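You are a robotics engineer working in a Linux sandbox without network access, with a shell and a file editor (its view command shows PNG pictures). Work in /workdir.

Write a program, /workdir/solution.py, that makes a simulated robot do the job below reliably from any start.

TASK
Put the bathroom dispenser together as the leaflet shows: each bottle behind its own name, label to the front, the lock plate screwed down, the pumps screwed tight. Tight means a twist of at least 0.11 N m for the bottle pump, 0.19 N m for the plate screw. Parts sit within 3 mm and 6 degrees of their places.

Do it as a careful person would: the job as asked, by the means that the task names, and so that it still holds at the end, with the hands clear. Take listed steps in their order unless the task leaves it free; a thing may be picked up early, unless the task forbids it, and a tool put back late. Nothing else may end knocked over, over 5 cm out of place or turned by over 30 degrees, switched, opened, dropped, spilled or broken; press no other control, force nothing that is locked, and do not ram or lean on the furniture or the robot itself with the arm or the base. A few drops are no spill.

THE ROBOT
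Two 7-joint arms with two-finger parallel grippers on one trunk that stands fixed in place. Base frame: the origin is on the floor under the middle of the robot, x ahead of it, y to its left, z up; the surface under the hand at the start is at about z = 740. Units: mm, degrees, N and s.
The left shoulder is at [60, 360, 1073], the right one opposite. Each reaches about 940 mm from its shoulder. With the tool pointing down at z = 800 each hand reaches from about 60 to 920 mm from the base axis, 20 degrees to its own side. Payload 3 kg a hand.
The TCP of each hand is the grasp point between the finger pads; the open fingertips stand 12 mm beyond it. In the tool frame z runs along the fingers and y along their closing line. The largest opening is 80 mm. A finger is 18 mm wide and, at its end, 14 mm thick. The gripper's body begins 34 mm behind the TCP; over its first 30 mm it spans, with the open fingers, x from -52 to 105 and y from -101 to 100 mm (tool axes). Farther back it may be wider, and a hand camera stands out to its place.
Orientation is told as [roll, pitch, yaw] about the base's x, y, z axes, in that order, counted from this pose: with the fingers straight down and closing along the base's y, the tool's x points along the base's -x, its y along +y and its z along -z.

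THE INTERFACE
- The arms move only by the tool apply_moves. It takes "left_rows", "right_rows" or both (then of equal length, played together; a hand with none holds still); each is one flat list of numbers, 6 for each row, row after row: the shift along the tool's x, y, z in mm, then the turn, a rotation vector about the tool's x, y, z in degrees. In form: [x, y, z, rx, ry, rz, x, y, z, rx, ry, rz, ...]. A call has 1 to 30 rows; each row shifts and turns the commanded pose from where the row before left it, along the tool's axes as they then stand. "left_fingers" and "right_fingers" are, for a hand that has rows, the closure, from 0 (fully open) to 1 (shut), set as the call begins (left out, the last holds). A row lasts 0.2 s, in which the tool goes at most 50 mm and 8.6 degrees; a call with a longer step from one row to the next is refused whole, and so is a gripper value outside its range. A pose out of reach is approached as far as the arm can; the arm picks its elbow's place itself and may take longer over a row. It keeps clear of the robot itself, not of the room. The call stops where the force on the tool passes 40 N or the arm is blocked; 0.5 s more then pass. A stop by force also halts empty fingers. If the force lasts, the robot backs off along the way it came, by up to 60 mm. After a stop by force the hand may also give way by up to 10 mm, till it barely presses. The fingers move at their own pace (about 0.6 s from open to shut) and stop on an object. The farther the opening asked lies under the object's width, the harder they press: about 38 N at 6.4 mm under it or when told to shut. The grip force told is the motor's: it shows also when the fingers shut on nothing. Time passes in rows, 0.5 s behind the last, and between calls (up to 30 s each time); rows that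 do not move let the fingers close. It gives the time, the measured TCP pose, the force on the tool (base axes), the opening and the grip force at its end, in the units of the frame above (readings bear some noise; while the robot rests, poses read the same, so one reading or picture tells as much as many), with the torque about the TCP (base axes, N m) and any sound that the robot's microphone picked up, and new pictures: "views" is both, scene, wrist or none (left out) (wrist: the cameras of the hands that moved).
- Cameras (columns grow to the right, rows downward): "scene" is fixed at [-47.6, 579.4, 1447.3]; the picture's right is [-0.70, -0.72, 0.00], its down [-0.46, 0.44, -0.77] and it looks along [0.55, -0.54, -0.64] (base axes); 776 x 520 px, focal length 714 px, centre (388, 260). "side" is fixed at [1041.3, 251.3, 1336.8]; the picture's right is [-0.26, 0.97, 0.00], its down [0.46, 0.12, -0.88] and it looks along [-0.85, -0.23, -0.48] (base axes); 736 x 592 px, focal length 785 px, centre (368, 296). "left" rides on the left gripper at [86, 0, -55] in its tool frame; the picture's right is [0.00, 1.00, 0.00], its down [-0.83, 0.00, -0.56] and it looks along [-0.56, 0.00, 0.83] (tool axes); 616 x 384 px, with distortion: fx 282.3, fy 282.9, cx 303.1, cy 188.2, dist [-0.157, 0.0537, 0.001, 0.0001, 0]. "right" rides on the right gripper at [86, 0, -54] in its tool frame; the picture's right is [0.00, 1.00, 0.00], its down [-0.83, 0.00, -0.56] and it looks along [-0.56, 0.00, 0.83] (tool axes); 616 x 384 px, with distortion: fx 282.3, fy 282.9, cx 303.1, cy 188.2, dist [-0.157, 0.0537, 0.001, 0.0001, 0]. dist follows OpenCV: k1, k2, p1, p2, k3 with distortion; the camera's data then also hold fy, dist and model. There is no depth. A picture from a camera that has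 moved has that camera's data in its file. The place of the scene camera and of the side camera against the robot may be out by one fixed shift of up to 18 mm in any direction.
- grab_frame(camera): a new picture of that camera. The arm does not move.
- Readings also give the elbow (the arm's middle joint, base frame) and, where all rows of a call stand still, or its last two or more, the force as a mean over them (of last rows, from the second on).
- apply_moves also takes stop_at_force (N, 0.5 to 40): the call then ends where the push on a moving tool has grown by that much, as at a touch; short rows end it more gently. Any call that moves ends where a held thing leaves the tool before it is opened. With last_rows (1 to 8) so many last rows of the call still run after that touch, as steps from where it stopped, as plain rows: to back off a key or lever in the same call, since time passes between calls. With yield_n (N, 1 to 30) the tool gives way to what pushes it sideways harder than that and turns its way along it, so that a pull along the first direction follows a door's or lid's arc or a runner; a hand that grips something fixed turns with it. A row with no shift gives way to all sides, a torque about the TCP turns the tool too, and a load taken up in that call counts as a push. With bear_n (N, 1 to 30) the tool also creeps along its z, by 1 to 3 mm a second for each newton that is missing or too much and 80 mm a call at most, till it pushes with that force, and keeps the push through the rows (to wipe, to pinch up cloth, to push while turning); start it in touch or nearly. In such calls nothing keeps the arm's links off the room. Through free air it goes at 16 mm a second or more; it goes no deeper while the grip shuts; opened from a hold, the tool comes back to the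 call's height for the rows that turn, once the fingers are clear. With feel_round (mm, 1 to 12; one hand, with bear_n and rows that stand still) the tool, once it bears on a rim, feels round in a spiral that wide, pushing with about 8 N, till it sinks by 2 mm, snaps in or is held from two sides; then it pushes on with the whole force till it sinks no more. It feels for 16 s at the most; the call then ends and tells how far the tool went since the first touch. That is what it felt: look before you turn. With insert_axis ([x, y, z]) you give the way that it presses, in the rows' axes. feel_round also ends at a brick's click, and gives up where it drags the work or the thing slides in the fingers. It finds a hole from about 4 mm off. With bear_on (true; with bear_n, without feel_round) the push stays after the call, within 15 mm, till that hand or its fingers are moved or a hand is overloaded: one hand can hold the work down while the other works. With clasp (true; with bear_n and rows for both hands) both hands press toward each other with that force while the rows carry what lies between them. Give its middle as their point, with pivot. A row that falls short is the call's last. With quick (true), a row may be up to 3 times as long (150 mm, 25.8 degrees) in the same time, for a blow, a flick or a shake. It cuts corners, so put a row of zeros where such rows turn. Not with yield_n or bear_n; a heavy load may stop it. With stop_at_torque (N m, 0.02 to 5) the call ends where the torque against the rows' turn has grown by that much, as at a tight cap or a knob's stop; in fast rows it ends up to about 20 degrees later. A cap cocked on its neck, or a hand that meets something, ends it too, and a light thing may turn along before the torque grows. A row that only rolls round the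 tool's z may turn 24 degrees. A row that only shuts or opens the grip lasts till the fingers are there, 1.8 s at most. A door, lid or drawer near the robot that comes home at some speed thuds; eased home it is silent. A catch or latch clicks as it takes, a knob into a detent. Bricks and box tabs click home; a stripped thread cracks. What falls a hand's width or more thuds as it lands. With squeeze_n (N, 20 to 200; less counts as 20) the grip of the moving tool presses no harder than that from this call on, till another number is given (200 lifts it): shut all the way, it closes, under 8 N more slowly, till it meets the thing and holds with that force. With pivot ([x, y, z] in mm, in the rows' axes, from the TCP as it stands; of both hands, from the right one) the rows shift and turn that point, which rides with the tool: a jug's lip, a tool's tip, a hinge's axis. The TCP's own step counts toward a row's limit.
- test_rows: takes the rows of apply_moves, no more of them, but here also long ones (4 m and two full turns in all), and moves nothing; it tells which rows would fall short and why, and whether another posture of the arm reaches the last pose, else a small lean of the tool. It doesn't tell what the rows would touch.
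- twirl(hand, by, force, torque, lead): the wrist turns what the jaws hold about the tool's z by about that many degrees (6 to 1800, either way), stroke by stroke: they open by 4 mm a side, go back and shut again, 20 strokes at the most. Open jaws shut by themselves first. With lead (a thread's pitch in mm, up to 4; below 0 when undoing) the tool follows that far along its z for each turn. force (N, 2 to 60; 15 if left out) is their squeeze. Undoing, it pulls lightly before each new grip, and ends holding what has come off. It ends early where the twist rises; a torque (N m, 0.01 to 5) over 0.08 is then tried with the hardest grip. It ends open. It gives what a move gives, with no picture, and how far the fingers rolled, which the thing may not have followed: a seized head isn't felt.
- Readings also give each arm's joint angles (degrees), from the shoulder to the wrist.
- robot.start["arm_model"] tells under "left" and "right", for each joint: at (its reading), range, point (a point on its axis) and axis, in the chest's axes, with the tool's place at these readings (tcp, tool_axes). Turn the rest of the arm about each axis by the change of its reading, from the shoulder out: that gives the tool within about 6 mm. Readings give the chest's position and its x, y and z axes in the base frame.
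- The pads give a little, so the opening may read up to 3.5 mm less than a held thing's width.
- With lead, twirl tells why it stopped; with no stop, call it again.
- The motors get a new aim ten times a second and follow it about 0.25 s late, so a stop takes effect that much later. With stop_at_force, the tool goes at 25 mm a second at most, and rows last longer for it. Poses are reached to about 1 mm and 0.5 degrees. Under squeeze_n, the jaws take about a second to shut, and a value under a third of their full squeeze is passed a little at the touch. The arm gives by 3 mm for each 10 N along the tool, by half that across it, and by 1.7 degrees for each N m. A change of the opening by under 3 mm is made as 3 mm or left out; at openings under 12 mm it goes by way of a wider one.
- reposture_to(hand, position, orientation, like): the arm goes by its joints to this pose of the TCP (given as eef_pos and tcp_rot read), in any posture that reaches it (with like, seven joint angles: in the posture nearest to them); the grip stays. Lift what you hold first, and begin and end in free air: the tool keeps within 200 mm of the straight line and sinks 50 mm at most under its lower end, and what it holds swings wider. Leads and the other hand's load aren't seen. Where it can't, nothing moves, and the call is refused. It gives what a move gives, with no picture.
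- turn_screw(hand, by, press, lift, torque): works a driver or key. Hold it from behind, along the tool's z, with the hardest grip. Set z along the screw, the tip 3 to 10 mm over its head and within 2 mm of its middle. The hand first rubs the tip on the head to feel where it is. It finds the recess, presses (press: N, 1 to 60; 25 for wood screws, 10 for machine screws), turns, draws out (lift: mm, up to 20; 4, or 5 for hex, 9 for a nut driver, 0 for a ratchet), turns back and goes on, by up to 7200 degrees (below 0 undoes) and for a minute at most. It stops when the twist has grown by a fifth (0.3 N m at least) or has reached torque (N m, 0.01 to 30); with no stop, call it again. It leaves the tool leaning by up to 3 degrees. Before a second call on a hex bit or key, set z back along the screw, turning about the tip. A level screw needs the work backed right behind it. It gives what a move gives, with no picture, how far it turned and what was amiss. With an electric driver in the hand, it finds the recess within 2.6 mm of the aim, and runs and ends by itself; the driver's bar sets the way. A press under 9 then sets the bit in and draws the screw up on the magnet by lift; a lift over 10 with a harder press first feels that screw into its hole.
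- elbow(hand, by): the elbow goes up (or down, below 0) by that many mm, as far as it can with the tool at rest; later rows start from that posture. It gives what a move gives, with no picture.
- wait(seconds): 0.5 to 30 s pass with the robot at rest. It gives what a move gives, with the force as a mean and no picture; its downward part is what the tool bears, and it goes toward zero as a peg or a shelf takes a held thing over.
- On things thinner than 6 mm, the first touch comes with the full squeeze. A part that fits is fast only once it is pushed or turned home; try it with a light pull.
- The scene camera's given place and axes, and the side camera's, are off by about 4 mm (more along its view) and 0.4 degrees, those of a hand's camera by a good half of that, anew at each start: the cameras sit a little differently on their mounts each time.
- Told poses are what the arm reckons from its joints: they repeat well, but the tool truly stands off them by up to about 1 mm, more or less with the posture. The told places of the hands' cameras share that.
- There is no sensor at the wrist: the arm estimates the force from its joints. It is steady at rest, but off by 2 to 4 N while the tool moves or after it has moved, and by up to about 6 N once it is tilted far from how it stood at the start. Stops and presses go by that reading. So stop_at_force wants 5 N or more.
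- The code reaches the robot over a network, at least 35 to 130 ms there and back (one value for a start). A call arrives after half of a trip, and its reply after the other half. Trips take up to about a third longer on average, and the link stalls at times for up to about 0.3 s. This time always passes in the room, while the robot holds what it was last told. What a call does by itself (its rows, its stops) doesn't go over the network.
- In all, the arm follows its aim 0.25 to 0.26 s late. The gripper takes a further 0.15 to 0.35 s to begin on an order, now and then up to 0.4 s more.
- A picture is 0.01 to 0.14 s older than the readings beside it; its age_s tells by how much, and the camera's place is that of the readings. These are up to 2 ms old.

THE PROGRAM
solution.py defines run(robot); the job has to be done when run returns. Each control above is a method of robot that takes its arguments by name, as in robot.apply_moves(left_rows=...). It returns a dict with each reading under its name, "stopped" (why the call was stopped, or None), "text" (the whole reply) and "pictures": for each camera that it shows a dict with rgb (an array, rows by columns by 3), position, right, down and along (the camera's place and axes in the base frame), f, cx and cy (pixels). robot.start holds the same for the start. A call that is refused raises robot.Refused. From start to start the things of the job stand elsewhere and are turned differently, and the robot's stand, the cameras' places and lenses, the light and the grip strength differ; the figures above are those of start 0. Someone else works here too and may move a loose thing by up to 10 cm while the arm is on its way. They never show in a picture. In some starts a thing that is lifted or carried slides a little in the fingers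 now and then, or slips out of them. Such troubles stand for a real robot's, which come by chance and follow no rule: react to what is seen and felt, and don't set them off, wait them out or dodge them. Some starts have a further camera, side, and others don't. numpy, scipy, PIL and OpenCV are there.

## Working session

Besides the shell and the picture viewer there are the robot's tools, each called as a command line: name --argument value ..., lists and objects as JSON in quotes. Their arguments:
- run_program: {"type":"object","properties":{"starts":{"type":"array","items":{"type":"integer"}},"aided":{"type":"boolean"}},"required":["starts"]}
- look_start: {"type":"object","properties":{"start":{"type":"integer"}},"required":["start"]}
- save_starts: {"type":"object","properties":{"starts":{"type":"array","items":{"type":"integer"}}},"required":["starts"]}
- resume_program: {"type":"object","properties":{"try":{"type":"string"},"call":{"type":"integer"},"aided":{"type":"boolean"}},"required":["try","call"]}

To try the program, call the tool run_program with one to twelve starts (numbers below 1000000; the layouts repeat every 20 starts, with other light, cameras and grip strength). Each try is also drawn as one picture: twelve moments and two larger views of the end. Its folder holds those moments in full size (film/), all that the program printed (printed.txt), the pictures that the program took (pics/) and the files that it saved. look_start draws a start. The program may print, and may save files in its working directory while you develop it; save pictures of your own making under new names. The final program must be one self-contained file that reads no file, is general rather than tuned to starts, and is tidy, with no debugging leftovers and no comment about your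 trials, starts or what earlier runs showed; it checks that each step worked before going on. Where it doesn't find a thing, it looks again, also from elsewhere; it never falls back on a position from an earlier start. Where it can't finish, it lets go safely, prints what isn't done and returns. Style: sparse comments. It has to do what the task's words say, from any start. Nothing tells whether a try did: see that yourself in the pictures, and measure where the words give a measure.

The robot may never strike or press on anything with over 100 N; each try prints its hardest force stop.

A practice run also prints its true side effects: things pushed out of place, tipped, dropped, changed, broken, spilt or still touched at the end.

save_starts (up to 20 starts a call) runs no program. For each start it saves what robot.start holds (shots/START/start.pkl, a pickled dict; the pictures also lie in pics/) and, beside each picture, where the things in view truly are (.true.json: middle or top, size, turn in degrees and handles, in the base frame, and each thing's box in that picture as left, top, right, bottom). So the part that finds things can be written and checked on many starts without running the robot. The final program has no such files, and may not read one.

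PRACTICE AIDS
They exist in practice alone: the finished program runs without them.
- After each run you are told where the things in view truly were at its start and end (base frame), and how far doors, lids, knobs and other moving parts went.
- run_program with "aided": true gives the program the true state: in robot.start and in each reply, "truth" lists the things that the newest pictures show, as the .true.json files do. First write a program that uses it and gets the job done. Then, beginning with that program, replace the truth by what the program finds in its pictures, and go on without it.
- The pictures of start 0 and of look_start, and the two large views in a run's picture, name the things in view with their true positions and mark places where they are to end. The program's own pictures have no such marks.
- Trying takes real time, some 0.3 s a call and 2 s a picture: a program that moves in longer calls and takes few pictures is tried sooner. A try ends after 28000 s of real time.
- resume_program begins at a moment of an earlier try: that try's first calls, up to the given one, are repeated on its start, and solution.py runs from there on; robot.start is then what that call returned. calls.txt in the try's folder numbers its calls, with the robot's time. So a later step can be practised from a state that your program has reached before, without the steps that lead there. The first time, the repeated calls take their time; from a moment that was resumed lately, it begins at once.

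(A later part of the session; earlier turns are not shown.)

View /workdir/viz/m1.png

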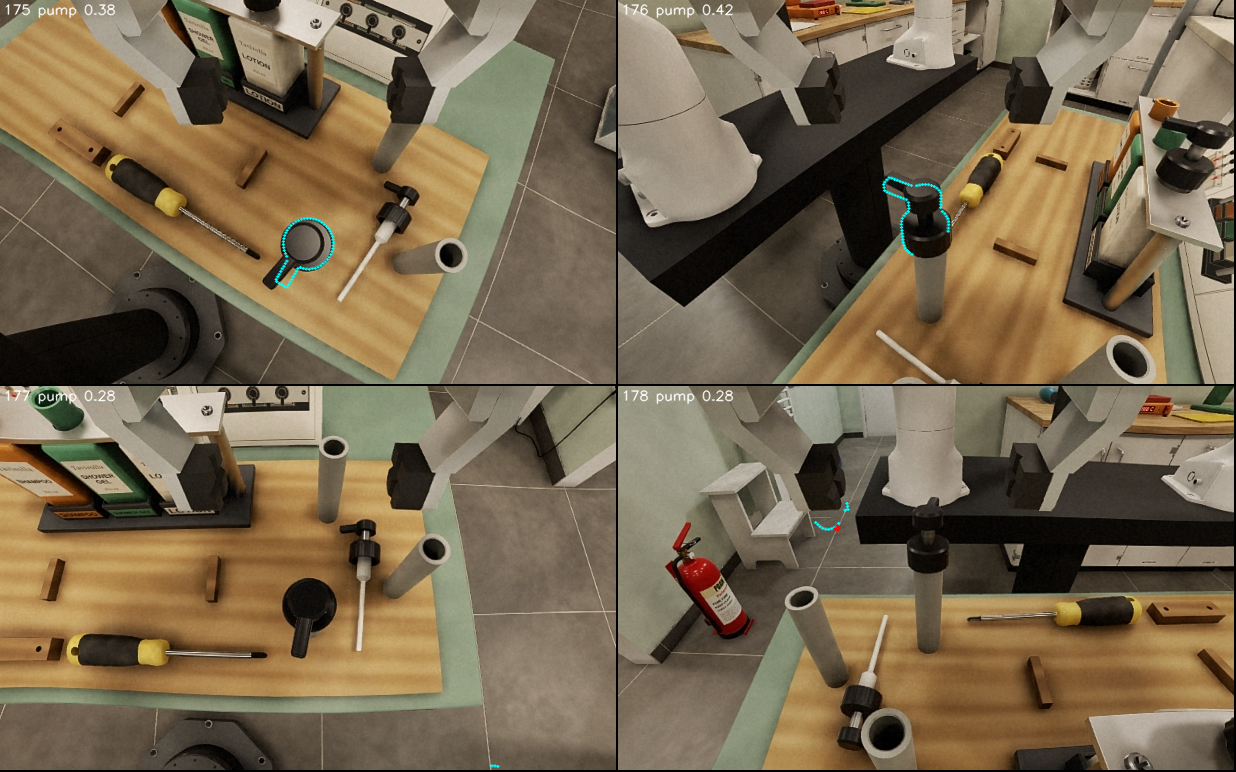

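```bash
cd /workdir; cat dev/src/f_finder.py
```

```text
# ---------------------------------------------------------------- finding things

class Finder:
    """Knows the parts of the job, and finds them with the hands' cameras."""

    def __init__(self, link):
        self.scene = scene = Scene()
        self.hands = self.right, self.left = Hand(link, "right", scene), Hand(link, "left", scene)
        self.left.other, self.right.other = self.right, self.left
        self.board = scene.board
        self.holder, self.plate = scene.add(HOLDER, "holder"), scene.add(PLATE, "lock plate")
        self.driver = scene.add(DRIVER, "screwdriver")
        self.bottles = [scene.add(model, f"{name} bottle") for name, model in BOTTLES.items()]
        self.screws = [scene.add(SCREW, "screw") for _ in POSTS]
        self.pumps = [scene.add(PUMP, "pump") for _ in POCKETS]
        self.pocket, self.labelled = {}, set()

    def survey(self):
        for hand in self.hands:
            hand.park()
        overviews = self.find_board()
        self.place_leaflet(overviews)
        for hand, zones in ((self.right, [(-220, self.pumps)]),
                            (self.left, [(230, self.bottles), (70, [self.driver, *self.screws])])):
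            overviews += self.calibrate(hand)
            self.place_leaflet(overviews)
            views = []
            for y, things in zones:
                centre = self.board.at(0, y, 0)
                views += self.scan(hand, centre)
                for thing in things:
                    thing.pose = upright(centre)
                    self.spot(thing, views, centre, (160, 190))
            for bottle in self.bottles:
                if bottle.found and not bottle.lies and self.scene.refit(bottle, views) > GOOD_MATCH:
                    self.judge_label(bottle, views)
        self.read_tags()

    def overview(self, hand, at):
        hand.other.park()
        return hand.view_from(hand.viewpoint(at, 470, 0, 22))

    def find_board(self):
        for hand, y in ((self.right, -80), (self.left, 120), (self.right, -250), (self.left, -40)):
            centre = vec(480, y, self.scene.floor)
            views = [self.overview(hand, centre)]
            if self.spot(self.board, views, centre, (220, 260)):
                self.scene.fixtures.found = True
                if all(self.spot(thing, views, self.board.p, (150, 340)) for thing in (self.holder, self.plate)):
                    return views
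        raise Trouble("the board with the holder and the plate was not found")

    def place_leaflet(self, views):
        """It stands behind the board, more or less to one side."""
        leaflet, stance = self.scene.leaflet, Stance(self.board.R, 0, (0,))
        _, leaflet.pose = search(LEAFLET, [stance], views, self.board.p, (0, 120), self.scene.resting(leaflet))[0][0]
        leaflet.found = True

    def calibrate(self, hand):
        """Corrects the camera's mount from views of the plate from opposite sides, and returns them."""
        for _ in range(3):
            views = [self.overview(hand, self.plate.p)]
            if self.scene.refit(self.plate, views) < GOOD_MATCH / 2:
                self.spot(self.plate, views, self.board.p, (150, 340))
            views += [hand.view_from(hand.viewpoint(self.plate.at(20, 0, 10), 240, yaw)) for yaw in (0, -170 * hand.side)]
            height = self.plate.p[2]
            if fit(self.plate, views, self.scene.resting(), FLAT + vec(0, 0, 5, 0, 0, 0), LEVEL,
                   (8, 6, 4, 3, 2, 2, 2), hand.lens) > GOOD_MATCH:
                rise = (self.plate.p[2] - height) * (1 if hand is self.right else 0.5)
                self.plate.pose = at_height(self.plate.p, height), self.plate.R
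                self.scene.floor += rise
                for thing in (self.board, *self.scene.things):
                    if not thing.carrier:
                        thing.pose = thing.p + Z * rise, thing.R
                for thing in (self.board, self.holder):
                    self.scene.refit(thing, views)
                return views
            hand.lens.error = np.zeros(6)
        raise Trouble(f"the {hand.name} camera did not show the plate clearly")

    def read_tags(self):
        """Gives each bottle the pocket whose name tag has its colour."""
        tags = {y: carry(self.holder.pose, NAME_TAG + (-0.5, y, 0)) for y in POCKETS}
        hand = self.looker(self.holder.p)
        views = [hand.look_at(np.vstack(list(tags.values())), self.holder, facing=-self.holder.R[:, 0])]
        share = {(bottle, y): share_of(bottle.model.solids[0].colour, tags[y], views).mean()
                 for bottle in self.bottles for y in POCKETS}
        order = max(itertools.permutations(POCKETS), key=lambda ys: sum(share[pair] for pair in zip(self.bottles, ys)))
        self.pocket = dict(zip(self.bottles, order))

    def looker(self, point):
        """The hand that is to look at a point. The other one makes room."""
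        def effort(hand):
            busy = hand.load and hand.side * (point - self.board.p)[1] < 170
            return norm(point - hand.shoulder) + 350 * bool(busy) + 0.2 * norm(point - hand.aim[0])

        hand = min(self.hands, key=effort)
        hand.other.park()
        return hand

    def scan(self, hand, centre):
        area = centre + lattice(np.linspace(-120, 120, 5), np.linspace(-100, 100, 5), 15)
        views = []
        for _ in range(3):
            views.append(hand.look_at(area, unlike=views, distances=(280, 330)))
        return views

    def seats(self, thing):
        """The places made for a thing."""
        if thing in self.pumps:
            seats = [self.board.seat(*at, STAND_HEIGHT + PUMP_STANDING) for at in STANDS]
            return seats + [bottle.seat(0, 0, BOTTLE_HEIGHT + PUMP_LOOSE) for bottle in self.bottles
                            if bottle.carrier is self.holder]
        if thing in self.screws:
            seats = [self.board.seat(*at, BLOCK_HEIGHT + SCREW_HEAD) for at in SCREW_HOLES]
            return seats + [self.plate.seat(0, y, PLATE_THICKNESS + SCREW_LOOSE) for y in POSTS
                            if self.plate.carrier is self.holder]
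        if thing in self.bottles:
            return [self.holder.seat(0, y, POCKET_FLOOR) for y in POCKETS]
        return [self.holder.seat(0, 0, POST_HEIGHT)] if thing is self.plate else []

    def is_free(self, place, thing):
        """Whether no other thing of this kind is at the place."""
        kind = next((kind for kind in (self.bottles, self.screws, self.pumps) if thing in kind), ())
        return not any(other in kind and norm(other.p - place.p) < 9 for other in self.scene.resting(thing))

    def can_rest(self, thing, others, slack=0):
        """Whether a loose thing's pose is borne by something, and not inside anything firm."""
        above = self.scene.over_ground(thing.corners)
        if above < -14 or any(other.contains(thing.marks, 3 + slack) for other in others if other.model is not LEAFLET):
            return False
        return above < 5 + slack or Obstacles(others).clearance(thing.model, thing.pose) < 5 + slack

    def spot(self, thing, views, centre, half=(220, 140), tumbled=False):
        """Searches the views for a thing: in its seats, on the board, perhaps askew. Returns whether it shows."""
        best = GOOD_MATCH, thing.carrier, thing.local
        thing.found = False
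        self.labelled.discard(thing)
        others = [other for other in self.scene.resting() if not other.rides_on(thing)]
        look = partial(search, thing.model, views=views, centre=at_height(centre, self.scene.floor), half=half, others=others)

        def guesses():
            seats = [seat for seat in self.seats(thing) if np.all(np.abs(seat.p - centre)[:2] < half)]
            yield [(seat.carrier, seat.pose) for seat in seats if self.is_free(seat, thing)], False
            if thing in self.screws and self.plate.carrier is self.holder:
                tilt, height, _ = SCREW.stances[1]
                places = carry(self.plate.pose, lattice((-13, 0, 13), np.linspace(-128, 128, 17), PLATE_THICKNESS + height))
                yield [(None, (place - tilt @ SCREW.middle * (1, 1, 0), tilt)) for place in places], False
            for rank in zip(*look(thing.model.stances)):
                yield [(None, pose) for _, pose in rank], False
            if tumbled and thing.model not in (HOLDER, SCREW):
                by_leaflet = look(thing.model.stances, others=[other for other in others if other.model is not LEAFLET])
                yield [(None, pose) for _, pose in itertools.chain(*by_leaflet)], True
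                ranked = sorted(itertools.chain(*look(thing.model.tumbles, fineness=30)), key=lambda entry: -entry[0])
                borne = (pose for _, pose in ranked if self.can_rest(Thing(thing.model, pose), others, 10))
                yield [(None, pose) for pose in itertools.islice(borne, 24)], True

        for poses, askew in guesses():
            for thing.carrier, pose in poses:
                thing.pose = pose
                if askew:
                    match = fit(thing, views, others, ASKEW, reaches=WIDE) - 0.1
                else:
                    match = self.scene.refit(thing, views)
                match -= 0.2 * thing.suspect
                slack = 5 * (askew and match > SURE_MATCH)
                if match > best[0] and self.is_free(thing, thing) and (
                        norm(thing.p - pose[0]) < 12 if thing.carrier else self.can_rest(thing, others, slack)):
                    best = match, thing.carrier, thing.local
            if best[0] > SURE_MATCH:
                break
        thing.match, thing.carrier, thing.local = best
        thing.found = thing.match > GOOD_MATCH
        return thing.found

    def confirm(self, thing):
        """Looks at a thing where it should be. Returns whether it is there."""
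        hand, views = self.looker(thing.p), []
        for _ in range(2):
            views.append(hand.look_at(thing.marks, thing, views))
            if self.scene.shows(thing, views[-1:]) and thing.match > GOOD_MATCH + 0.2 * thing.suspect:
                return True
        return False

    def find(self, thing):
        if not (thing.held or thing.found and self.confirm(thing) or self.look_for(thing)):
            thing.found = False
            raise Trouble(f"the {thing.name} was not found")
        if thing in self.pumps and thing.fallen and not thing.held:
            self.read_nozzle(thing)
        if thing is self.driver and not thing.held:
            thing.pose = thing.p, thing.R @ spin(Z * thing.roll)

    def look_for(self, thing):
        thing.found = False
        zones = sorted((self.board.at(0, y, 0) for y in (-220, 0, 220)), key=lambda zone: norm(zone - thing.p))
        return any(self.spot(thing, self.scan(self.looker(centre), centre), centre, tumbled=True) and self.confirm(thing)
                   for centre in [at_height(thing.middle, self.scene.floor), *zones])

    def read_nozzle(self, pump):
        """Finds where a pump's nozzle points. Returns how far that is turned from where it was thought to."""
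        hand, views, before = self.looker(pump.p), [], pump.R
        for pitches in [(0, -14)] * 3 if pump.fallen else [(12, 5)] * 2:
            views.append(hand.look_at(ring(pump.at(0, 0, 25), 28), pump, views, distances=(180,), pitches=pitches))
        if not self.scene.shows(pump, views):
            raise Trouble("the pump is not where it was")
        nozzles = [Thing(NOZZLE, (pump.p, pump.R @ spin(Z * turn))) for turn in range(0, 360, 4)]
        nozzles = [nozzle for nozzle in nozzles if self.scene.over_ground(nozzle.corners) > -2] or nozzles[:1]
        for nozzle in nozzles:
            fit(nozzle, views, self.scene.resting(pump) * pump.fallen, vec(0, 0, 0, 0, 0, 2), pump.R, (2, 2))
        pump.pose = max(nozzles, key=lambda nozzle: nozzle.match).pose
        return heading(before.T @ pump.R[:, 0])

    def faces(self, bottle, views):
        """For each side of a bottle that the views show, how much print it bears."""
        found = {}
        for yaw, view in itertools.product(SIDES, views):
            pose = compose(bottle.pose, upright((0, 0, 0), yaw))
            points = carry(pose, LABEL)
            few = points[::4, ::4].reshape(-1, 3)
            facing = unit(few.mean(0) - view.eye[0]) @ pose[1][:, 0]
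            if facing > 0.3 and view.sees(few, self.scene.resting(), bottle).mean() > 0.9:
                found[yaw] = max(found.get(yaw, 0), lettering(view, points))
        return found

    def judge_label(self, bottle, views):
        """Turns a bottle's frame so that the label is on its -x side, if the views tell. Returns the unseen sides."""
        faces = self.faces(bottle, views)
        unseen = [yaw for yaw in SIDES if yaw not in faces]
        printed = max(faces.values(), default=0) > PRINTED
        if printed or len(unseen) <= 1:
            yaw = max(faces, key=faces.get) if printed or not unseen else unseen[0]
            bottle.pose = compose(bottle.pose, upright((0, 0, 0), yaw))
            self.labelled.add(bottle)
        return unseen

    def look_at_side(self, bottle, yaw):
        pose = compose(bottle.pose, upright((0, 0, 0), yaw))
        points = carry(pose, LABEL[::6, ::6].reshape(-1, 3))
        return self.looker(bottle.p).look_at(points, bottle, facing=-pose[1][:, 0])

    def read_label(self, bottle):
        views, unseen = [], SIDES
        for yaw in sorted(SIDES, key=lambda yaw: abs(wrap(bottle.yaw + yaw - 180))):
            if bottle not in self.labelled and yaw in unseen:
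                views.append(self.look_at_side(bottle, yaw))
                unseen = self.judge_label(bottle, views)
        if bottle not in self.labelled:
            bottle.pose = compose(bottle.pose, upright((0, 0, 0), unseen[0]))
            self.labelled.add(bottle)
```

```bash
cd /workdir; sed -n 420,850p dev/src/g_job.py
```

```text
    def spare(self, things, used, place):
        """The handiest of the things that are not used up."""
        def handiness(thing):
            plan = thing.found and not thing.held and self.plan(thing, anything)
            away = norm((thing.p - place)[:2])
            return not thing.held, not thing.found, away > 10, not plan, thing.fallen, away + 50 * (plan.cost if plan else 0)

        return min((thing for thing in things if thing not in used.values()), key=handiness)

    def is_off_post(self, y, limit):
        """Whether the plate has been pushed off a post. A second look has to bear that out."""
        def is_off():
            return norm((self.plate.at(0, y, 0) - self.holder.at(0, y, 0))[:2]) > limit

        for thing in (self.holder, self.plate) if is_off() else ():
            self.find(thing)
        return is_off()

    def true_plate(self, y):
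        """Pinches one end of the plate into line with its post."""
        tools = [compose(self.holder.pose, (vec(0, 0.9 * y, POST_HEIGHT + 10), pointing(yaw))) for yaw in (90, -90)]
        hand = min(self.hands, key=lambda hand: (bool(hand.load), norm(tools[0][0] - hand.shoulder)))
        tool = tools[np.argmax(hand.room(tools))]
        hand.other.park()
        hand.reach(raised(tool, 30), 76)
        hand.settle(raised(tool, 20))
        if hand.sink(tool):
            raise Trouble("the fingers met something on their way to the lock plate")
        hand.grip(0, 30)
        hand.withdraw(60)
        self.plate.pose = self.plate_seats()[0].pose
        self.find(self.plate)

    def start_screw(self, y):
        """Stands a screw in a post. One that lies is first stood up in the post that a level hand gets at."""
        screw, post = self.spare(self.screws, self.screw_in, self.plate.at(0, y, 0)), y
        self.find(screw)
        if screw.carrier is not self.plate or abs(screw.local[0][1] - y) > 9:
            post = max(POSTS) if screw.fallen else y
            if self.is_off_post(post, 2.5):
                self.true_plate(post)
            seats = turned(self.plate.seat(0, post, PLATE_THICKNESS + SCREW_LOOSE))
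            hand = self.fetch(screw, self.to_seats(screw, seats, FLAT_HAND))
            self.stand_screw(hand, hand.easiest(seats))
        if post == y:
            self.screw_in[y], self.proud[screw] = screw, np.inf

    def stand_screw(self, hand, seat):
        """Pecks for the plate's hole, since feeling round on its rim would tip the screw, then feels for the post's."""
        screw, depth = hand.load, SCREW_LENGTH - SCREW_LOOSE
        hand.hover(seat, depth + 7)
        self.gauge_screw(hand, raised((seat.p + 8 * unit(at_height(self.plate.p, seat.p[2]) - seat.p), seat.R), depth))
        for aside in 0.8 * vec(0 * X, X, -X, Y, -Y):
            for look in range(4):
                hand.settle(raised(hand.holding_at(seat.pose), depth + 5), screw.local[0], 0.3)
                if look == 3 or not self.aim_screw(hand, seat.local[0][1]):
                    break
            goal = seat.p + aside, seat.R
            hand.settle(raised(hand.holding_at(goal), depth + 2), screw.local[0], 0.3)
            hand.sink(raised(hand.holding_at(goal), 3.5), 8, 1.5)
            if screw.p[2] < seat.p[2] + depth - 2:
                break
            hand.shift(Z * 6)
        else:
            raise Trouble("the screw does not find the hole in the plate")
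        try:
            hand.lower_in(goal, 1.6, 6)
        except Trouble:
            if hand.load_slid or not hand.is_caught():
                raise
        hand.leave(self.plate)
        hand.withdraw(hand.grasp.opening)

    def gauge_screw(self, hand, beside):
        """Touches the plate beside the hole, which tells how far the screw stands out of the fingers."""
        hand.go(raised(hand.holding_at(beside), 6))
        gap = hand.lower(beside)
        hand.load.pose = raised(hand.load.pose, -gap)
        hand.shift(Z * 5)

    def aim_screw(self, hand, y):
        """Locates the plate's hole and the held screw's recess. Returns whether the two have to be lined up anew."""
        screw, view, hole = hand.load, hand.view(), self.plate.at(0, y, PLATE_THICKNESS)
        with suppress(Trouble):
            self.plate.pose = self.plate.p + centre_of(HOLE, hole, view, "screw hole", SURE_MATCH) - hole, self.plate.R
        view.moving.clear()
        try:
            screw.pose = centre_of(HOLE, screw.p, view, "screw's head", 0.6), screw.R
            if screw.crosswise and abs(shank_offset(screw, view)) > 1.3:
                raise Trouble("the screw sits askew in the fingers")
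        except Trouble:
            self.shed(hand)
            raise
        return norm((screw.p - self.plate.at(0, y, 0))[:2]) > 0.5

    def stroke_start(self, hand, screw):
        """The yaw from which the wrist can turn a whole stroke clockwise."""
        return hand.yaw_for(screw.p, hand.WRIST_MID) + STROKE / 2

    def locate_head(self, hand, screw):
        view = hand.view()
        hand.check(self.plate, view)
        in_hole = screw.local
        if fit(screw, [view], [self.plate], vec(2, 2, 0, 0, 0, 0), reaches=(3, 2, 2)) < GOOD_MATCH:
            screw.local = in_hole

    def feel_head(self, hand, screw, y):
        """Touches the screw in a post with the shut fingers. Returns how far its head stands proud."""
        hand.check(self.plate)
        head, R = self.plate.seat(0, y, PLATE_THICKNESS + SCREW_HEAD), hand.aim[1]
        hand.grip(0)
        hand.go((head.p + Z * (FINGERTIP + 11), R), step=10.0)
        hand.sink((head.p + Z * (FINGERTIP - 7), R), 6, 1.5)
        proud = hand.pose[0][2] - FINGERTIP - TOUCH_OFFSET - head.p[2]
        screw.pose = raised(head.pose, proud)
        hand.go((screw.p + Z * 24, R), step=10.0)
        hand.grip(20)
        return proud

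    def twiddle(self, hand, screw, travel, leaning):
        """Turns a screw with the fingers, as far as takes it down by this much. One that leans is first pinched straight."""
        (p, R), lead = (screw.p + Z * SCREW.grasps[0].pose[0][2], hand.aim[1]), SCREW_PITCH * STROKE / 360
        lowest = self.plate.at(0, 0, PLATE_THICKNESS)[2] + FINGERTIP + TOUCH_OFFSET + 0.6
        hand.settle((p + Z * 12, R))
        if hand.sink((at_height(p, max(p[2], lowest)), R)):
            raise Trouble("the fingers met something on their way to the screw")
        for turn in (90, -90) * 2 * leaning:
            hand.grip(0, 20)
            hand.grip(20)
            hand.roll(turn)
        for z in np.maximum(lowest, p[2] - np.arange(0, travel, lead)):
            hand.settle((at_height(p, z), R), tolerance=0.6)
            if hand.grip(0, 20) < 6:
                break
            hand.play([[0, 0, min(1.5, z - lowest), 0, 0, 0]])
            hand.roll(STROKE)
            hand.grip(20)
            hand.play([[0, 0, -3, 0, 0, 0]])
            hand.roll(-STROKE)
        hand.grip(20)
        hand.go((p + Z * 15, R), step=8.0)

    def run_down(self, y, rest):
        """Turns a screw in till its head is felt to be no more than this far above the plate."""
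        screw = self.screw_in[y]
        hand = self.looker(screw.p)
        hand.reach((screw.p + Z * 30, pointing(self.stroke_start(hand, screw))), 20)
        proud = self.feel_head(hand, screw, y)
        for _ in range(4):
            if rest + 1.3 < proud < 10:
                leaning = int(proud > SCREW_LOOSE - SCREW_HEAD + 1.6)
                if not leaning:
                    self.locate_head(hand, screw)
                self.twiddle(hand, screw, 0.5 if leaning else proud - rest, leaning)
                proud = self.feel_head(hand, screw, y)
        if proud > -2.5 and self.is_off_post(y, 5):
            del self.screw_in[y]
            self.put_aside(self.fetch(screw, anything))
            raise Trouble("the screw was beside its post")
        if not -2.5 < proud <= rest + 1.3:
            del self.screw_in[y]
            screw.found, screw.phantoms = False, [self.plate.at(0, y, PLATE_THICKNESS)] * bool(proud < 0)
            if 6 < proud < 10:
                self.true_plate(y)
            raise Trouble("the screw does not go down its thread")
        self.proud[screw] = rest

    def driving_room(self, hand, screw):
        start = self.stroke_start(hand, screw)
        return hand.room([(screw.p + Z * 220, pointing(start - turn)) for turn in np.linspace(0, STROKE, 4)]).min()

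    def take_driver(self, screw):
        """Brings the screwdriver end-on into a hand that can turn the screw."""
        loose = [other for other in self.screws if other not in self.done]
        users = [hand for hand in self.hands if all(self.driving_room(hand, other) > 10 for other in loose)]
        users = users or [max(self.hands, key=lambda hand: self.driving_room(hand, screw))]
        if self.driver.held and (self.driver.carrier.other if self.driver.crosswise else self.driver.carrier) not in users:
            self.return_driver()
        if not self.driver.held:
            self.find(self.driver)
            self.driver_home = self.driver_home or Thing(DRIVER, self.driver.pose)
            self.fetch(self.driver, self.to_hands(dict.fromkeys(users, DRIVER.grasps)))
        if self.driver.crosswise:
            self.hand_over(self.driver, DRIVER.grasps)
        return self.driver.carrier

    def driver_is_home(self):
        driver, home = self.driver, self.driver_home
        self.find(driver)
        return not driver.held and norm(driver.middle - home.middle) < 20 and driver.R[:, 2] @ home.R[:, 2] > 0.98

    def return_driver(self):
        driver, homeward = self.driver, self.to_seats(self.driver, [self.driver_home], STEEP)
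        if driver.held and not driver.crosswise:
            grasps = self.scene.grasps(self.driver_home)
            costs = [grasp.cost + min(12, homeward(driver.carrier.other, grasp)) for grasp in grasps]
            self.hand_over(driver, [grasp._replace(cost=cost) for grasp, cost in zip(grasps, costs)])
        if not self.driver_is_home():
            self.set_down(self.fetch(driver, homeward), [self.driver_home])
            driver.found = True
            if not self.driver_is_home():
                raise Trouble("the screwdriver does not lie where it was put")
        self.driver_home = None

    @property
    def tip(self):
        """The tip of the held screwdriver, in the tool's frame."""
        return carry(self.driver.local, DRIVER_TIP)

    def shift_tip(self, tip):
        """Swings and slides the screwdriver in the fingers so that its tip is here."""
        R = spin(swing_between(self.driver.local[1][:, 2], unit(tip))) @ self.driver.local[1]
        self.driver.local = tip - R @ DRIVER_TIP, R

    def locate_bit(self, hand, tool):
        """Looks at the screwdriver's bit against the bare board."""
        hand.bring(tool)
        view = hand.view()
        self.scene.shows(self.driver, [view])
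        self.shift_tip(carry(inverse(hand.pose), tip_of(self.driver.at(*DRIVER_TIP), self.driver.R[:, 2], view)))

    def gauge_bit(self, hand):
        """Touches the plate with the bit, which tells how far along the camera's ray it is."""
        hand.press(4, 5)
        eye, tip = hand.lens.mount[0], self.tip
        deeper = self.driver.at(*DRIVER_TIP)[2] - self.plate.at(0, 0, PLATE_THICKNESS)[2]
        if abs(deeper) > 8:
            raise Trouble("the screwdriver's bit does not reach the plate where it should")
        self.shift_tip(tip + (tip - eye) * deeper / (tip - eye)[2])

    def stroke(self, hand, idle):
        """Turns the screwdriver as far as the wrist goes. Returns whether the screw holds against it."""
        start, row = hand.pose[1], [0, 0, 0, *6.2 * unit(self.tip)]
        for _ in range(3):
            rows = int((STROKE - turn_since(start, hand.pose[1], STROKE / 2)) / 6.2)
            if rows < 2 or not hand.play([row] * rows, pivot=self.tip, bear_n=9, stop_at_torque=0.35):
                break
            twists = [0]
            while len(twists) < 6:
                twists.append(hand.nudge(self.tip, bear_n=9) - idle)
                if np.mean(twists[-2:]) > SCREW_TWIST:
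                    return True
        return False

    def draw_bit(self, hand):
        """Eases the twist, so that the bit comes out without lifting the holder."""
        axis = unit(self.tip)
        for _ in range(4):
            hand.play([[0, 0, 0, *axis * -3], STILL], pivot=self.tip)
            hand.play([[*axis * -5.5, 0, 0, 0]] * 2 + [STILL] * 2)
            if hand.read("wrist_force")[2] > -5:
                break
            hand.play([[*axis * 7, 0, 0, 0]])

    def tighten_screw(self, y):
        screw = self.screw_in[y]
        hand = self.take_driver(screw)
        start = pointing(self.stroke_start(hand, screw))
        beside = 11 * start[:, 1] * np.sign(start[:, 1] @ (self.plate.p - screw.p))
        screw.pose = self.plate.seat(0, y, PLATE_THICKNESS + SCREW_HEAD).pose

        def at(point):
            R = spin(swing_between(start @ unit(self.tip), -Z)) @ start
            return point - R @ self.tip, R

        hand.other.park()
        self.locate_bit(hand, at(self.open_spot() + Z * 40))
        hand.bring(at(screw.p + beside + Z * 14))
        idle = hand.idle_torque(self.tip)
        self.locate_head(hand, screw)
        hand.settle(at(screw.p + beside + Z * 2), self.tip)
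        self.gauge_bit(hand)
        for shift in (0, 0, 1.2, -1.2, 0, 0):
            hand.go(at(screw.p + beside + Z * 5))
            self.locate_head(hand, screw)
            hand.settle(at(screw.p + shift * start[:, 0] + Z * 3), self.tip, 0.25)
            hand.press(9, 5)
            tight = self.stroke(hand, idle)
            self.draw_bit(hand)
            if tight:
                self.done.add(screw)
                return hand.go(hand.above(raised(hand.aim, 25)), step=10.0)
        raise Trouble("the screw does not get tight")

    def set_pump(self, bottle):
        """Stands a pump in a bottle. It will be tight after whole turns, so its nozzle has to point to the front now."""
        seat = bottle.seat(0, 0, BOTTLE_HEIGHT + PUMP_LOOSE, yaw=wrap(self.holder.yaw - bottle.yaw))
        pump = self.spare(self.pumps, self.pump_on, bottle.p)
        self.find(pump)
        if pump.fallen:
            self.stand_up(pump, turned(seat), FLAT_HAND)
        if not pump.held:
            self.read_nozzle(pump)
        for _ in range(3):
            self.fetch(pump, self.to_seats(pump, [seat])).put_in(seat, PUMP_TUBE - PUMP_LOOSE + 10, 3)
            pump.pose = upright(at_height(pump.p, seat.p[2]), pump.yaw)
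            self.read_nozzle(pump)
            if abs(wrap(pump.yaw - self.holder.yaw)) < 3.5:
                break
        self.pump_on[bottle], self.to_turn[pump] = pump, 360 * PUMP_TURNS

    def turn_pump(self, hand, pump, angle):
        """One clockwise stroke on the collar. Where the thread ends, it goes on a little and returns the twist felt."""
        start = min((pointing(pump.yaw + half) for half in (0, 180)),
                    key=lambda R: abs(hand.wrist_angle(pump.p, R) - hand.side * angle / 2 - hand.WRIST_MID))
        over = pump.p + Z * 50, start
        if norm(hand.aim[0] - over[0]) > 10:
            hand.reach(over, 50)
        hand.go(over, opening=50)
        hand.check(pump)
        hand.settle((pump.p + Z * 50, start))
        if hand.sink((pump.p, start), step=8.0):
            raise Trouble("the fingers met something on their way to the pump")
        if hand.grip(0, PUMP.squeeze) < 28:
            raise Trouble("the pump was not gripped well")
        hand.press(4, 3)
        stopped = hand.roll(angle, 20, bear_n=4, stop_at_torque=0.8)
        at_end = angle > 0 and (stopped or self.to_turn[pump] < 190)
        twists = [hand.nudge(bear_n=4) for _ in range(5 if at_end else 0)]
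        turned = turn_since(start, hand.pose[1], angle / 2)
        self.to_turn[pump] -= turned
        pump.pose = pump.p - Z * PUMP_PITCH * turned / 360, spin(Z * -turned) @ pump.R
        hand.grip(61)
        if hand.sink((pump.p + Z * 50, hand.aim[1]), step=8.0):
            raise Trouble("the fingers caught on the pump")
        return np.mean(twists[2:]) - hand.idle_torque() if at_end else None

    def tighten_pump(self, bottle):
        """It is tight when the wrist feels the twist and the nozzle stays behind the fingers."""
        pump = self.pump_on[bottle]
        hand = min(self.hands, key=lambda hand: norm(bottle.p - hand.shoulder) + 0.3 * norm(bottle.p - hand.aim[0]))
        hand.other.park()
        for _ in range(10):
            twist = self.turn_pump(hand, pump, np.clip(self.to_turn[pump], 20, 180))
            if twist is not None:
                lag = self.read_nozzle(pump)
                self.to_turn[pump] += lag
                pump.pose = raised(pump.pose, PUMP_PITCH * lag / 360)
                if lag > 7 and twist > PUMP_TWIST:
                    break
        else:
            raise Trouble("the pump does not get tight")
        if self.to_turn[pump] > 180 or abs(wrap(pump.yaw - self.holder.yaw)) > 5 and self.redone[bottle] < 3:
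            self.redone[bottle] += 1
            for _ in range(2 * PUMP_TURNS):
                self.turn_pump(hand, pump, -180)
            del self.pump_on[bottle]
            raise Trouble("it got tight at the wrong angle")
        self.done.add(pump)

    def pending(self):
        """The steps that are still to do, in their order. The plate is taken before the middle bottle hems it in."""
        if not self.pocket:
            yield "find the parts", self.survey
        first, middle, last = sorted(self.bottles, key=lambda bottle: self.pocket.get(bottle, 0))
        in_hand = self.plate.held and not self.plate.crosswise
        for bottle in (bottle for bottle in (first, last, middle) if bottle not in self.done):
            if bottle is middle and not (in_hand or self.plate_can_wait):
                yield "take the lock plate", self.take_plate
            yield f"seat the {bottle.name}", partial(self.seat_bottle, bottle)
        if self.plate not in self.done:
            yield "lay the lock plate", self.lay_plate
        posts = dict(zip(("left", "right"), POSTS))
        for side, rest in (("right", 2), ("left", 0), ("right", 0)):
            if posts[side] not in self.screw_in:
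                yield f"put in the {side} screw", partial(self.start_screw, posts[side])
            if self.proud.get(self.screw_in.get(posts[side]), np.inf) > rest:
                yield f"turn in the {side} screw", partial(self.run_down, posts[side], rest)
        for side, y in reversed(posts.items()):
            if self.screw_in.get(y) not in self.done:
                yield f"tighten the {side} screw", partial(self.tighten_screw, y)
        if self.driver_home:
            yield "put the screwdriver back", self.return_driver
        for bottle in (first, middle, last):
            if bottle not in self.pump_on:
                yield f"put a pump on the {bottle.name}", partial(self.set_pump, bottle)
            if self.pump_on.get(bottle) not in self.done:
                yield f"tighten the pump on the {bottle.name}", partial(self.tighten_pump, bottle)
        if self.holder not in self.done:
            yield "look the dispenser over", self.look_over

    def look_over(self):
        """Takes both hands well away, and looks at the work from above."""
        views = [self.overview(self.right, self.holder.p)]
        if not self.scene.shows(self.plate, views):
            raise Trouble("the dispenser is not where it was")
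        self.done.add(self.holder)

    def let_go(self, hand):
        if hand.load is self.driver:
            self.return_driver()
        else:
            self.put_aside(hand)

    def recover(self, afresh):
        """Brings both hands into free air and takes stock. To begin afresh, they put down what they were working with."""
        for hand in sorted(self.hands, key=lambda hand: bool(hand.load)):
            hand.retreat()
        for hand in self.hands:
            if hand.load:
                hand.find_load()
        if self.pocket:
            self.find(self.holder)
        for hand in self.hands:
            if afresh and hand.load and (hand.load is not self.plate or self.done.issuperset(self.bottles)):
                self.let_go(hand)

    def assemble(self):
        tries, failed = Counter(), None
        while max(tries.values(), default=0) < TRIES:
            name = "take stock"
            try:
                if failed:
                    self.recover(afresh=tries[failed] % 3 == 0)
                name, step = next(self.pending(), (None, None))
                if not step:
                    return
                step()
                failed = None
            except Exception as trouble:
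                print(f"Could not {name}: {trouble}.")
                tries[name] += 1
                failed = name

    def give_up(self):
        """Puts down what the hands hold and takes them away, as far as that can be done."""
        for action in (Hand.retreat, self.let_go, Hand.park):
            for hand in self.hands:
                if hand.load or action != self.let_go:
                    with suppress(Exception):
                        action(hand)
```

```bash
cd /workdir; sed -n 60,230p dev/src/b_arm.py; sed -n 296,316p dev/src/e_hands.py
```

```text
    def pose(self):
        R = Rotation.from_euler("xyz", self.read("tcp_rot"), degrees=True).as_matrix() @ DOWN
        return vec(*self.read("eef_pos")), R

    @property
    def width(self):
        return self.read("width")

    def bearing(self, p, R):
        return heading(p - WRIST_BACK * R[:, 2] - self.shoulder)

    def wrist_angle(self, p, R, near=WRIST_MID):
        """Rough angle of the last joint at this pose, with the elbow up."""
        return near + wrap(self.side * (swing_twist(R)[1] - self.bearing(p, R)) - near)

    def yaw_for(self, p, wrist):
        return heading(p - self.shoulder) + self.side * wrist

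    def seed(self, p, R):
        return [-self.side * self.bearing(p, R), 5, 0, 115, 0, 60, self.wrist_angle(p, R)]

    def postures(self, poses):
        p, R = (np.array(v) for v in zip(*poses))
        return self.chain.solve(p, R, np.array([self.seed(*pose) for pose in poses]))

    def room(self, poses):
        """How far the joints stay from their limits at each pose; -1 if out of reach."""
        return self.postures(poses)[1]

    def path(self, start, goal, wrist, step, turn):
        """Poses along a straight line, turning the way that the wrist has room for."""
        (p0, R0), (p1, R1) = start, goal
        (s0, t0), (s1, t1) = swing_twist(R0), swing_twist(R1)
        twist = wrap(t1 - t0)
        if abs(twist) > 25:
            change = self.wrist_angle(p1, R1) - self.wrist_angle(p0, R0, wrist)
            change = self.side * change + wrap(self.bearing(p1, R1) - self.bearing(p0, R0))
            twist = change + wrap(twist - change)
        n = max(1, int(np.ceil(max(norm(p1 - p0) / step, norm([twist, *(s1 - s0)]) / turn))))
        while True:
            poses = [(p0 + f * (p1 - p0), spin(s0 + f * (s1 - s0)) @ pointing(t0 + f * twist)) for f in np.arange(n + 1) / n]
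            if max(norm(rotvec_of(a[1].T @ b[1])) for a, b in zip(poses, poses[1:])) <= turn + 0.01:
                return poses, wrist + self.side * twist
            n += 1

    def way(self, goals, step, turn):
        """The paths from one pose to the next, joined. Each corner occurs twice."""
        way, wrist = [], self.wrist_angle(*goals[0], self.read("joint angles")[6])
        for start, goal in zip(goals, goals[1:]):
            poses, wrist = self.path(start, goal, wrist, step, turn)
            way += poses
        return way

    def rows(self, goals, step=45.0, turn=8.4):
        way = self.way([self.aim, *goals], step, turn)
        return [np.round([*(a[1].T @ (b[0] - a[0])), *rotvec_of(a[1].T @ b[1])], 5) for a, b in zip(way, way[1:])]

    def play(self, rows, opening=None, **options):
        """Runs rows and keeps track of the commanded pose. Returns why they were stopped, or None."""
        if opening is not None:
            options[f"{self.name}_fingers"] = float(np.clip(1 - opening / 80, 0, 1))
        pivot = vec(*options.get("pivot", (0, 0, 0)))
        if "pivot" in options:
            options["pivot"] = pivot.tolist()
        for i in range(0, len(rows), 30):
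            batch = rows[i:i + 30]
            reply = self.link.call("apply_moves", **{f"{self.name}_rows": [float(v) for r in batch for v in r]}, **options)
            p, R = self.aim
            for row in batch:
                turned = R @ spin(row[3:])
                p, R = p + R @ (vec(*row[:3]) + pivot) - turned @ pivot, turned
            self.aim = p, R
            short = "out of reach" in reply["text"]
            self.strained |= short
            if reply["stopped"] or short or "bear_n" in options:
                self.aim, self.aim_known = self.pose, False
            if reply["stopped"] or short:
                return reply["stopped"] or "out of reach"
        return None

    def go(self, *goals, step=45.0, turn=8.4, rest=0, **options):
        """Moves through free air."""
        why = self.play(self.rows(goals, step, turn) + [STILL] * rest, **options)
        if why:
            raise Trouble(f"the {self.name} arm was stopped: {why}")
        (p, R), (true_p, true_R) = self.aim, self.pose
        share = 0.3 if self.aim_known else 1.0
        self.aim = p + share * (true_p - p), R @ spin(share * rotvec_of(R.T @ true_R))
        self.aim_known = True

    def shift(self, by, **options):
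        self.go((self.aim[0] + by, self.aim[1]), **options)

    def settle(self, pose, local=(0, 0, 0), tolerance=0.45):
        """Repeats the move to a pose till this point of the tool is where it should be."""
        for _ in range(4):
            self.go(pose, step=10.0)
            error = carry(pose, local) - carry(self.pose, local)
            if norm(error[:2]) < tolerance and abs(error[2]) < 2 * tolerance:
                break

    def sink(self, pose, force=10.0, step=5.0):
        """Moves gently to a pose. Returns whether it touched something on the way."""
        *rows, last = self.rows([pose], step, 2.0)
        return bool(self.play(rows + [last / 2] * 2, stop_at_force=force))

    def grip(self, opening, squeeze=None):
        self.play([STILL], opening, **({"squeeze_n": squeeze} if squeeze else {}))
        return self.width

    def roll(self, angle, step=23.0, **options):
        n = int(np.ceil(abs(angle) / step))
        return self.play([[0, 0, 0, 0, 0, angle / n]] * n, **options)

    def press(self, force, rows=3):
        """Bears on what is under the tool. Returns the height at which it rests."""
        self.play([STILL] * rows, bear_n=force)
        return self.pose[0][2]

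    def nudge(self, pivot=Z, **options):
        """Turns a little, clockwise about the line to the pivot. Returns the torque that is then read."""
        self.play([[0, 0, 0, *3.5 * unit(pivot)], STILL, STILL], pivot=pivot, **options)
        return self.read("torque")[2]

    def idle_torque(self, pivot=Z):
        """What a nudge reads when nothing resists."""
        return np.mean([self.nudge(pivot) for _ in range(4)])

    @property
    def wound(self):
        """How far the upper arm or the forearm has rolled away from the usual posture."""
        return np.abs(self.postures([self.aim])[0][0] - self.read("joint angles"))[[2, 4]].max()

    def hoist(self, height):
        """Lifts the hand and lets it tilt, so that the wrist comes away from its limits."""
        q, (p, R) = np.radians(self.read("joint angles")), self.pose
        tip, _, points, axes = (part[0] for part in self.chain.forward(q[None]))
        moves = np.cross(axes, tip - points)
        wrist = (np.clip(q, self.chain.low + 0.07, self.chain.high - 0.07) - q)[4:]
        turns = np.concatenate([np.linalg.pinv(moves[:4].T) @ (Z * height - wrist @ moves[4:]), wrist])
        self.play(self.rows([(p + Z * height, spin(np.degrees(turns @ axes)) @ R)], 8.0))

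    def raise_elbow(self):
        """Undoes the sag that long turns of the wrist leave in the arm."""
        elbow = self.chain.forward(np.radians(self.postures([self.aim])[0]))[2][0, 3]
        sag = elbow[2] - self.read("elbow")[2]
        if sag > 60:
            with suppress(Trouble):
                self.link.call("elbow", hand=self.name, by=float(sag))
            self.aim, self.aim_known = self.pose, False

    def unwind(self, p, R):
        """Goes to a pose in free air with the elbow up."""
        q, M = self.postures([(p, R)])[0][0], R @ DOWN
        angles = [heading(M[2, :0:-1]), heading((norm(M[:2, 0]), -M[2, 0])), heading(M[:, 0])]
        self.link.call("reposture_to", hand=self.name, position=p.tolist(), orientation=angles, like=q.tolist())
        self.aim, self.aim_known = self.pose, False


class Link:
    """The robot's controls, and the latest readings."""

    def __init__(self, robot):
        self.robot, self.now = robot, robot.start

    def call(self, control, **arguments):
        try:
            self.now = getattr(self.robot, control)(**arguments)
        except self.robot.Refused as refusal:
            raise Trouble(f"{control} was refused: {refusal}")
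        return self.now

    def park(self, y=0.0):
        pose = self.parking(y)
        if norm(pose[0] - self.aim[0]) > 15:
            self.travel(pose, None if self.load else 80)
        if not self.load and self.wound > 60:
            with suppress(Trouble):
                self.unwind(*pose)

    def ease(self, poses, grasps, obstacles):
        """What it costs to come down to each pose, open for its grasp; infinite where that can't be done."""
        costs, fair = np.full(len(poses), np.inf), {}
        for i, ((p, R), grasp) in enumerate(zip(poses, grasps)):
            across, wrist = -self.side * p[1], p - WRIST_BACK * R[:, 2]
            from_own = min(norm((point - self.shoulder)[:2]) for point in (p, wrist))
            missed = sum(norm(p - miss[0]) < 20 and norm(R - miss[1]) < 0.6 for miss in self.misses)
            if (across < ACROSS + 110 * (not self.other.load) and self.from_other((p, R)) > 235
                    and from_own > 265 and R[2, 2] < 0.3 and R[2, 0] > -0.9 and missed < 2):
                gap = self.scene.way_down(gripper(grasp.opening), (p, R), obstacles)
                if gap > 2:
                    fair[i] = (ramp(across, 0, ACROSS) + 1.5 * (across > ACROSS) + 3 * ramp(-from_own, -310, -265)
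```

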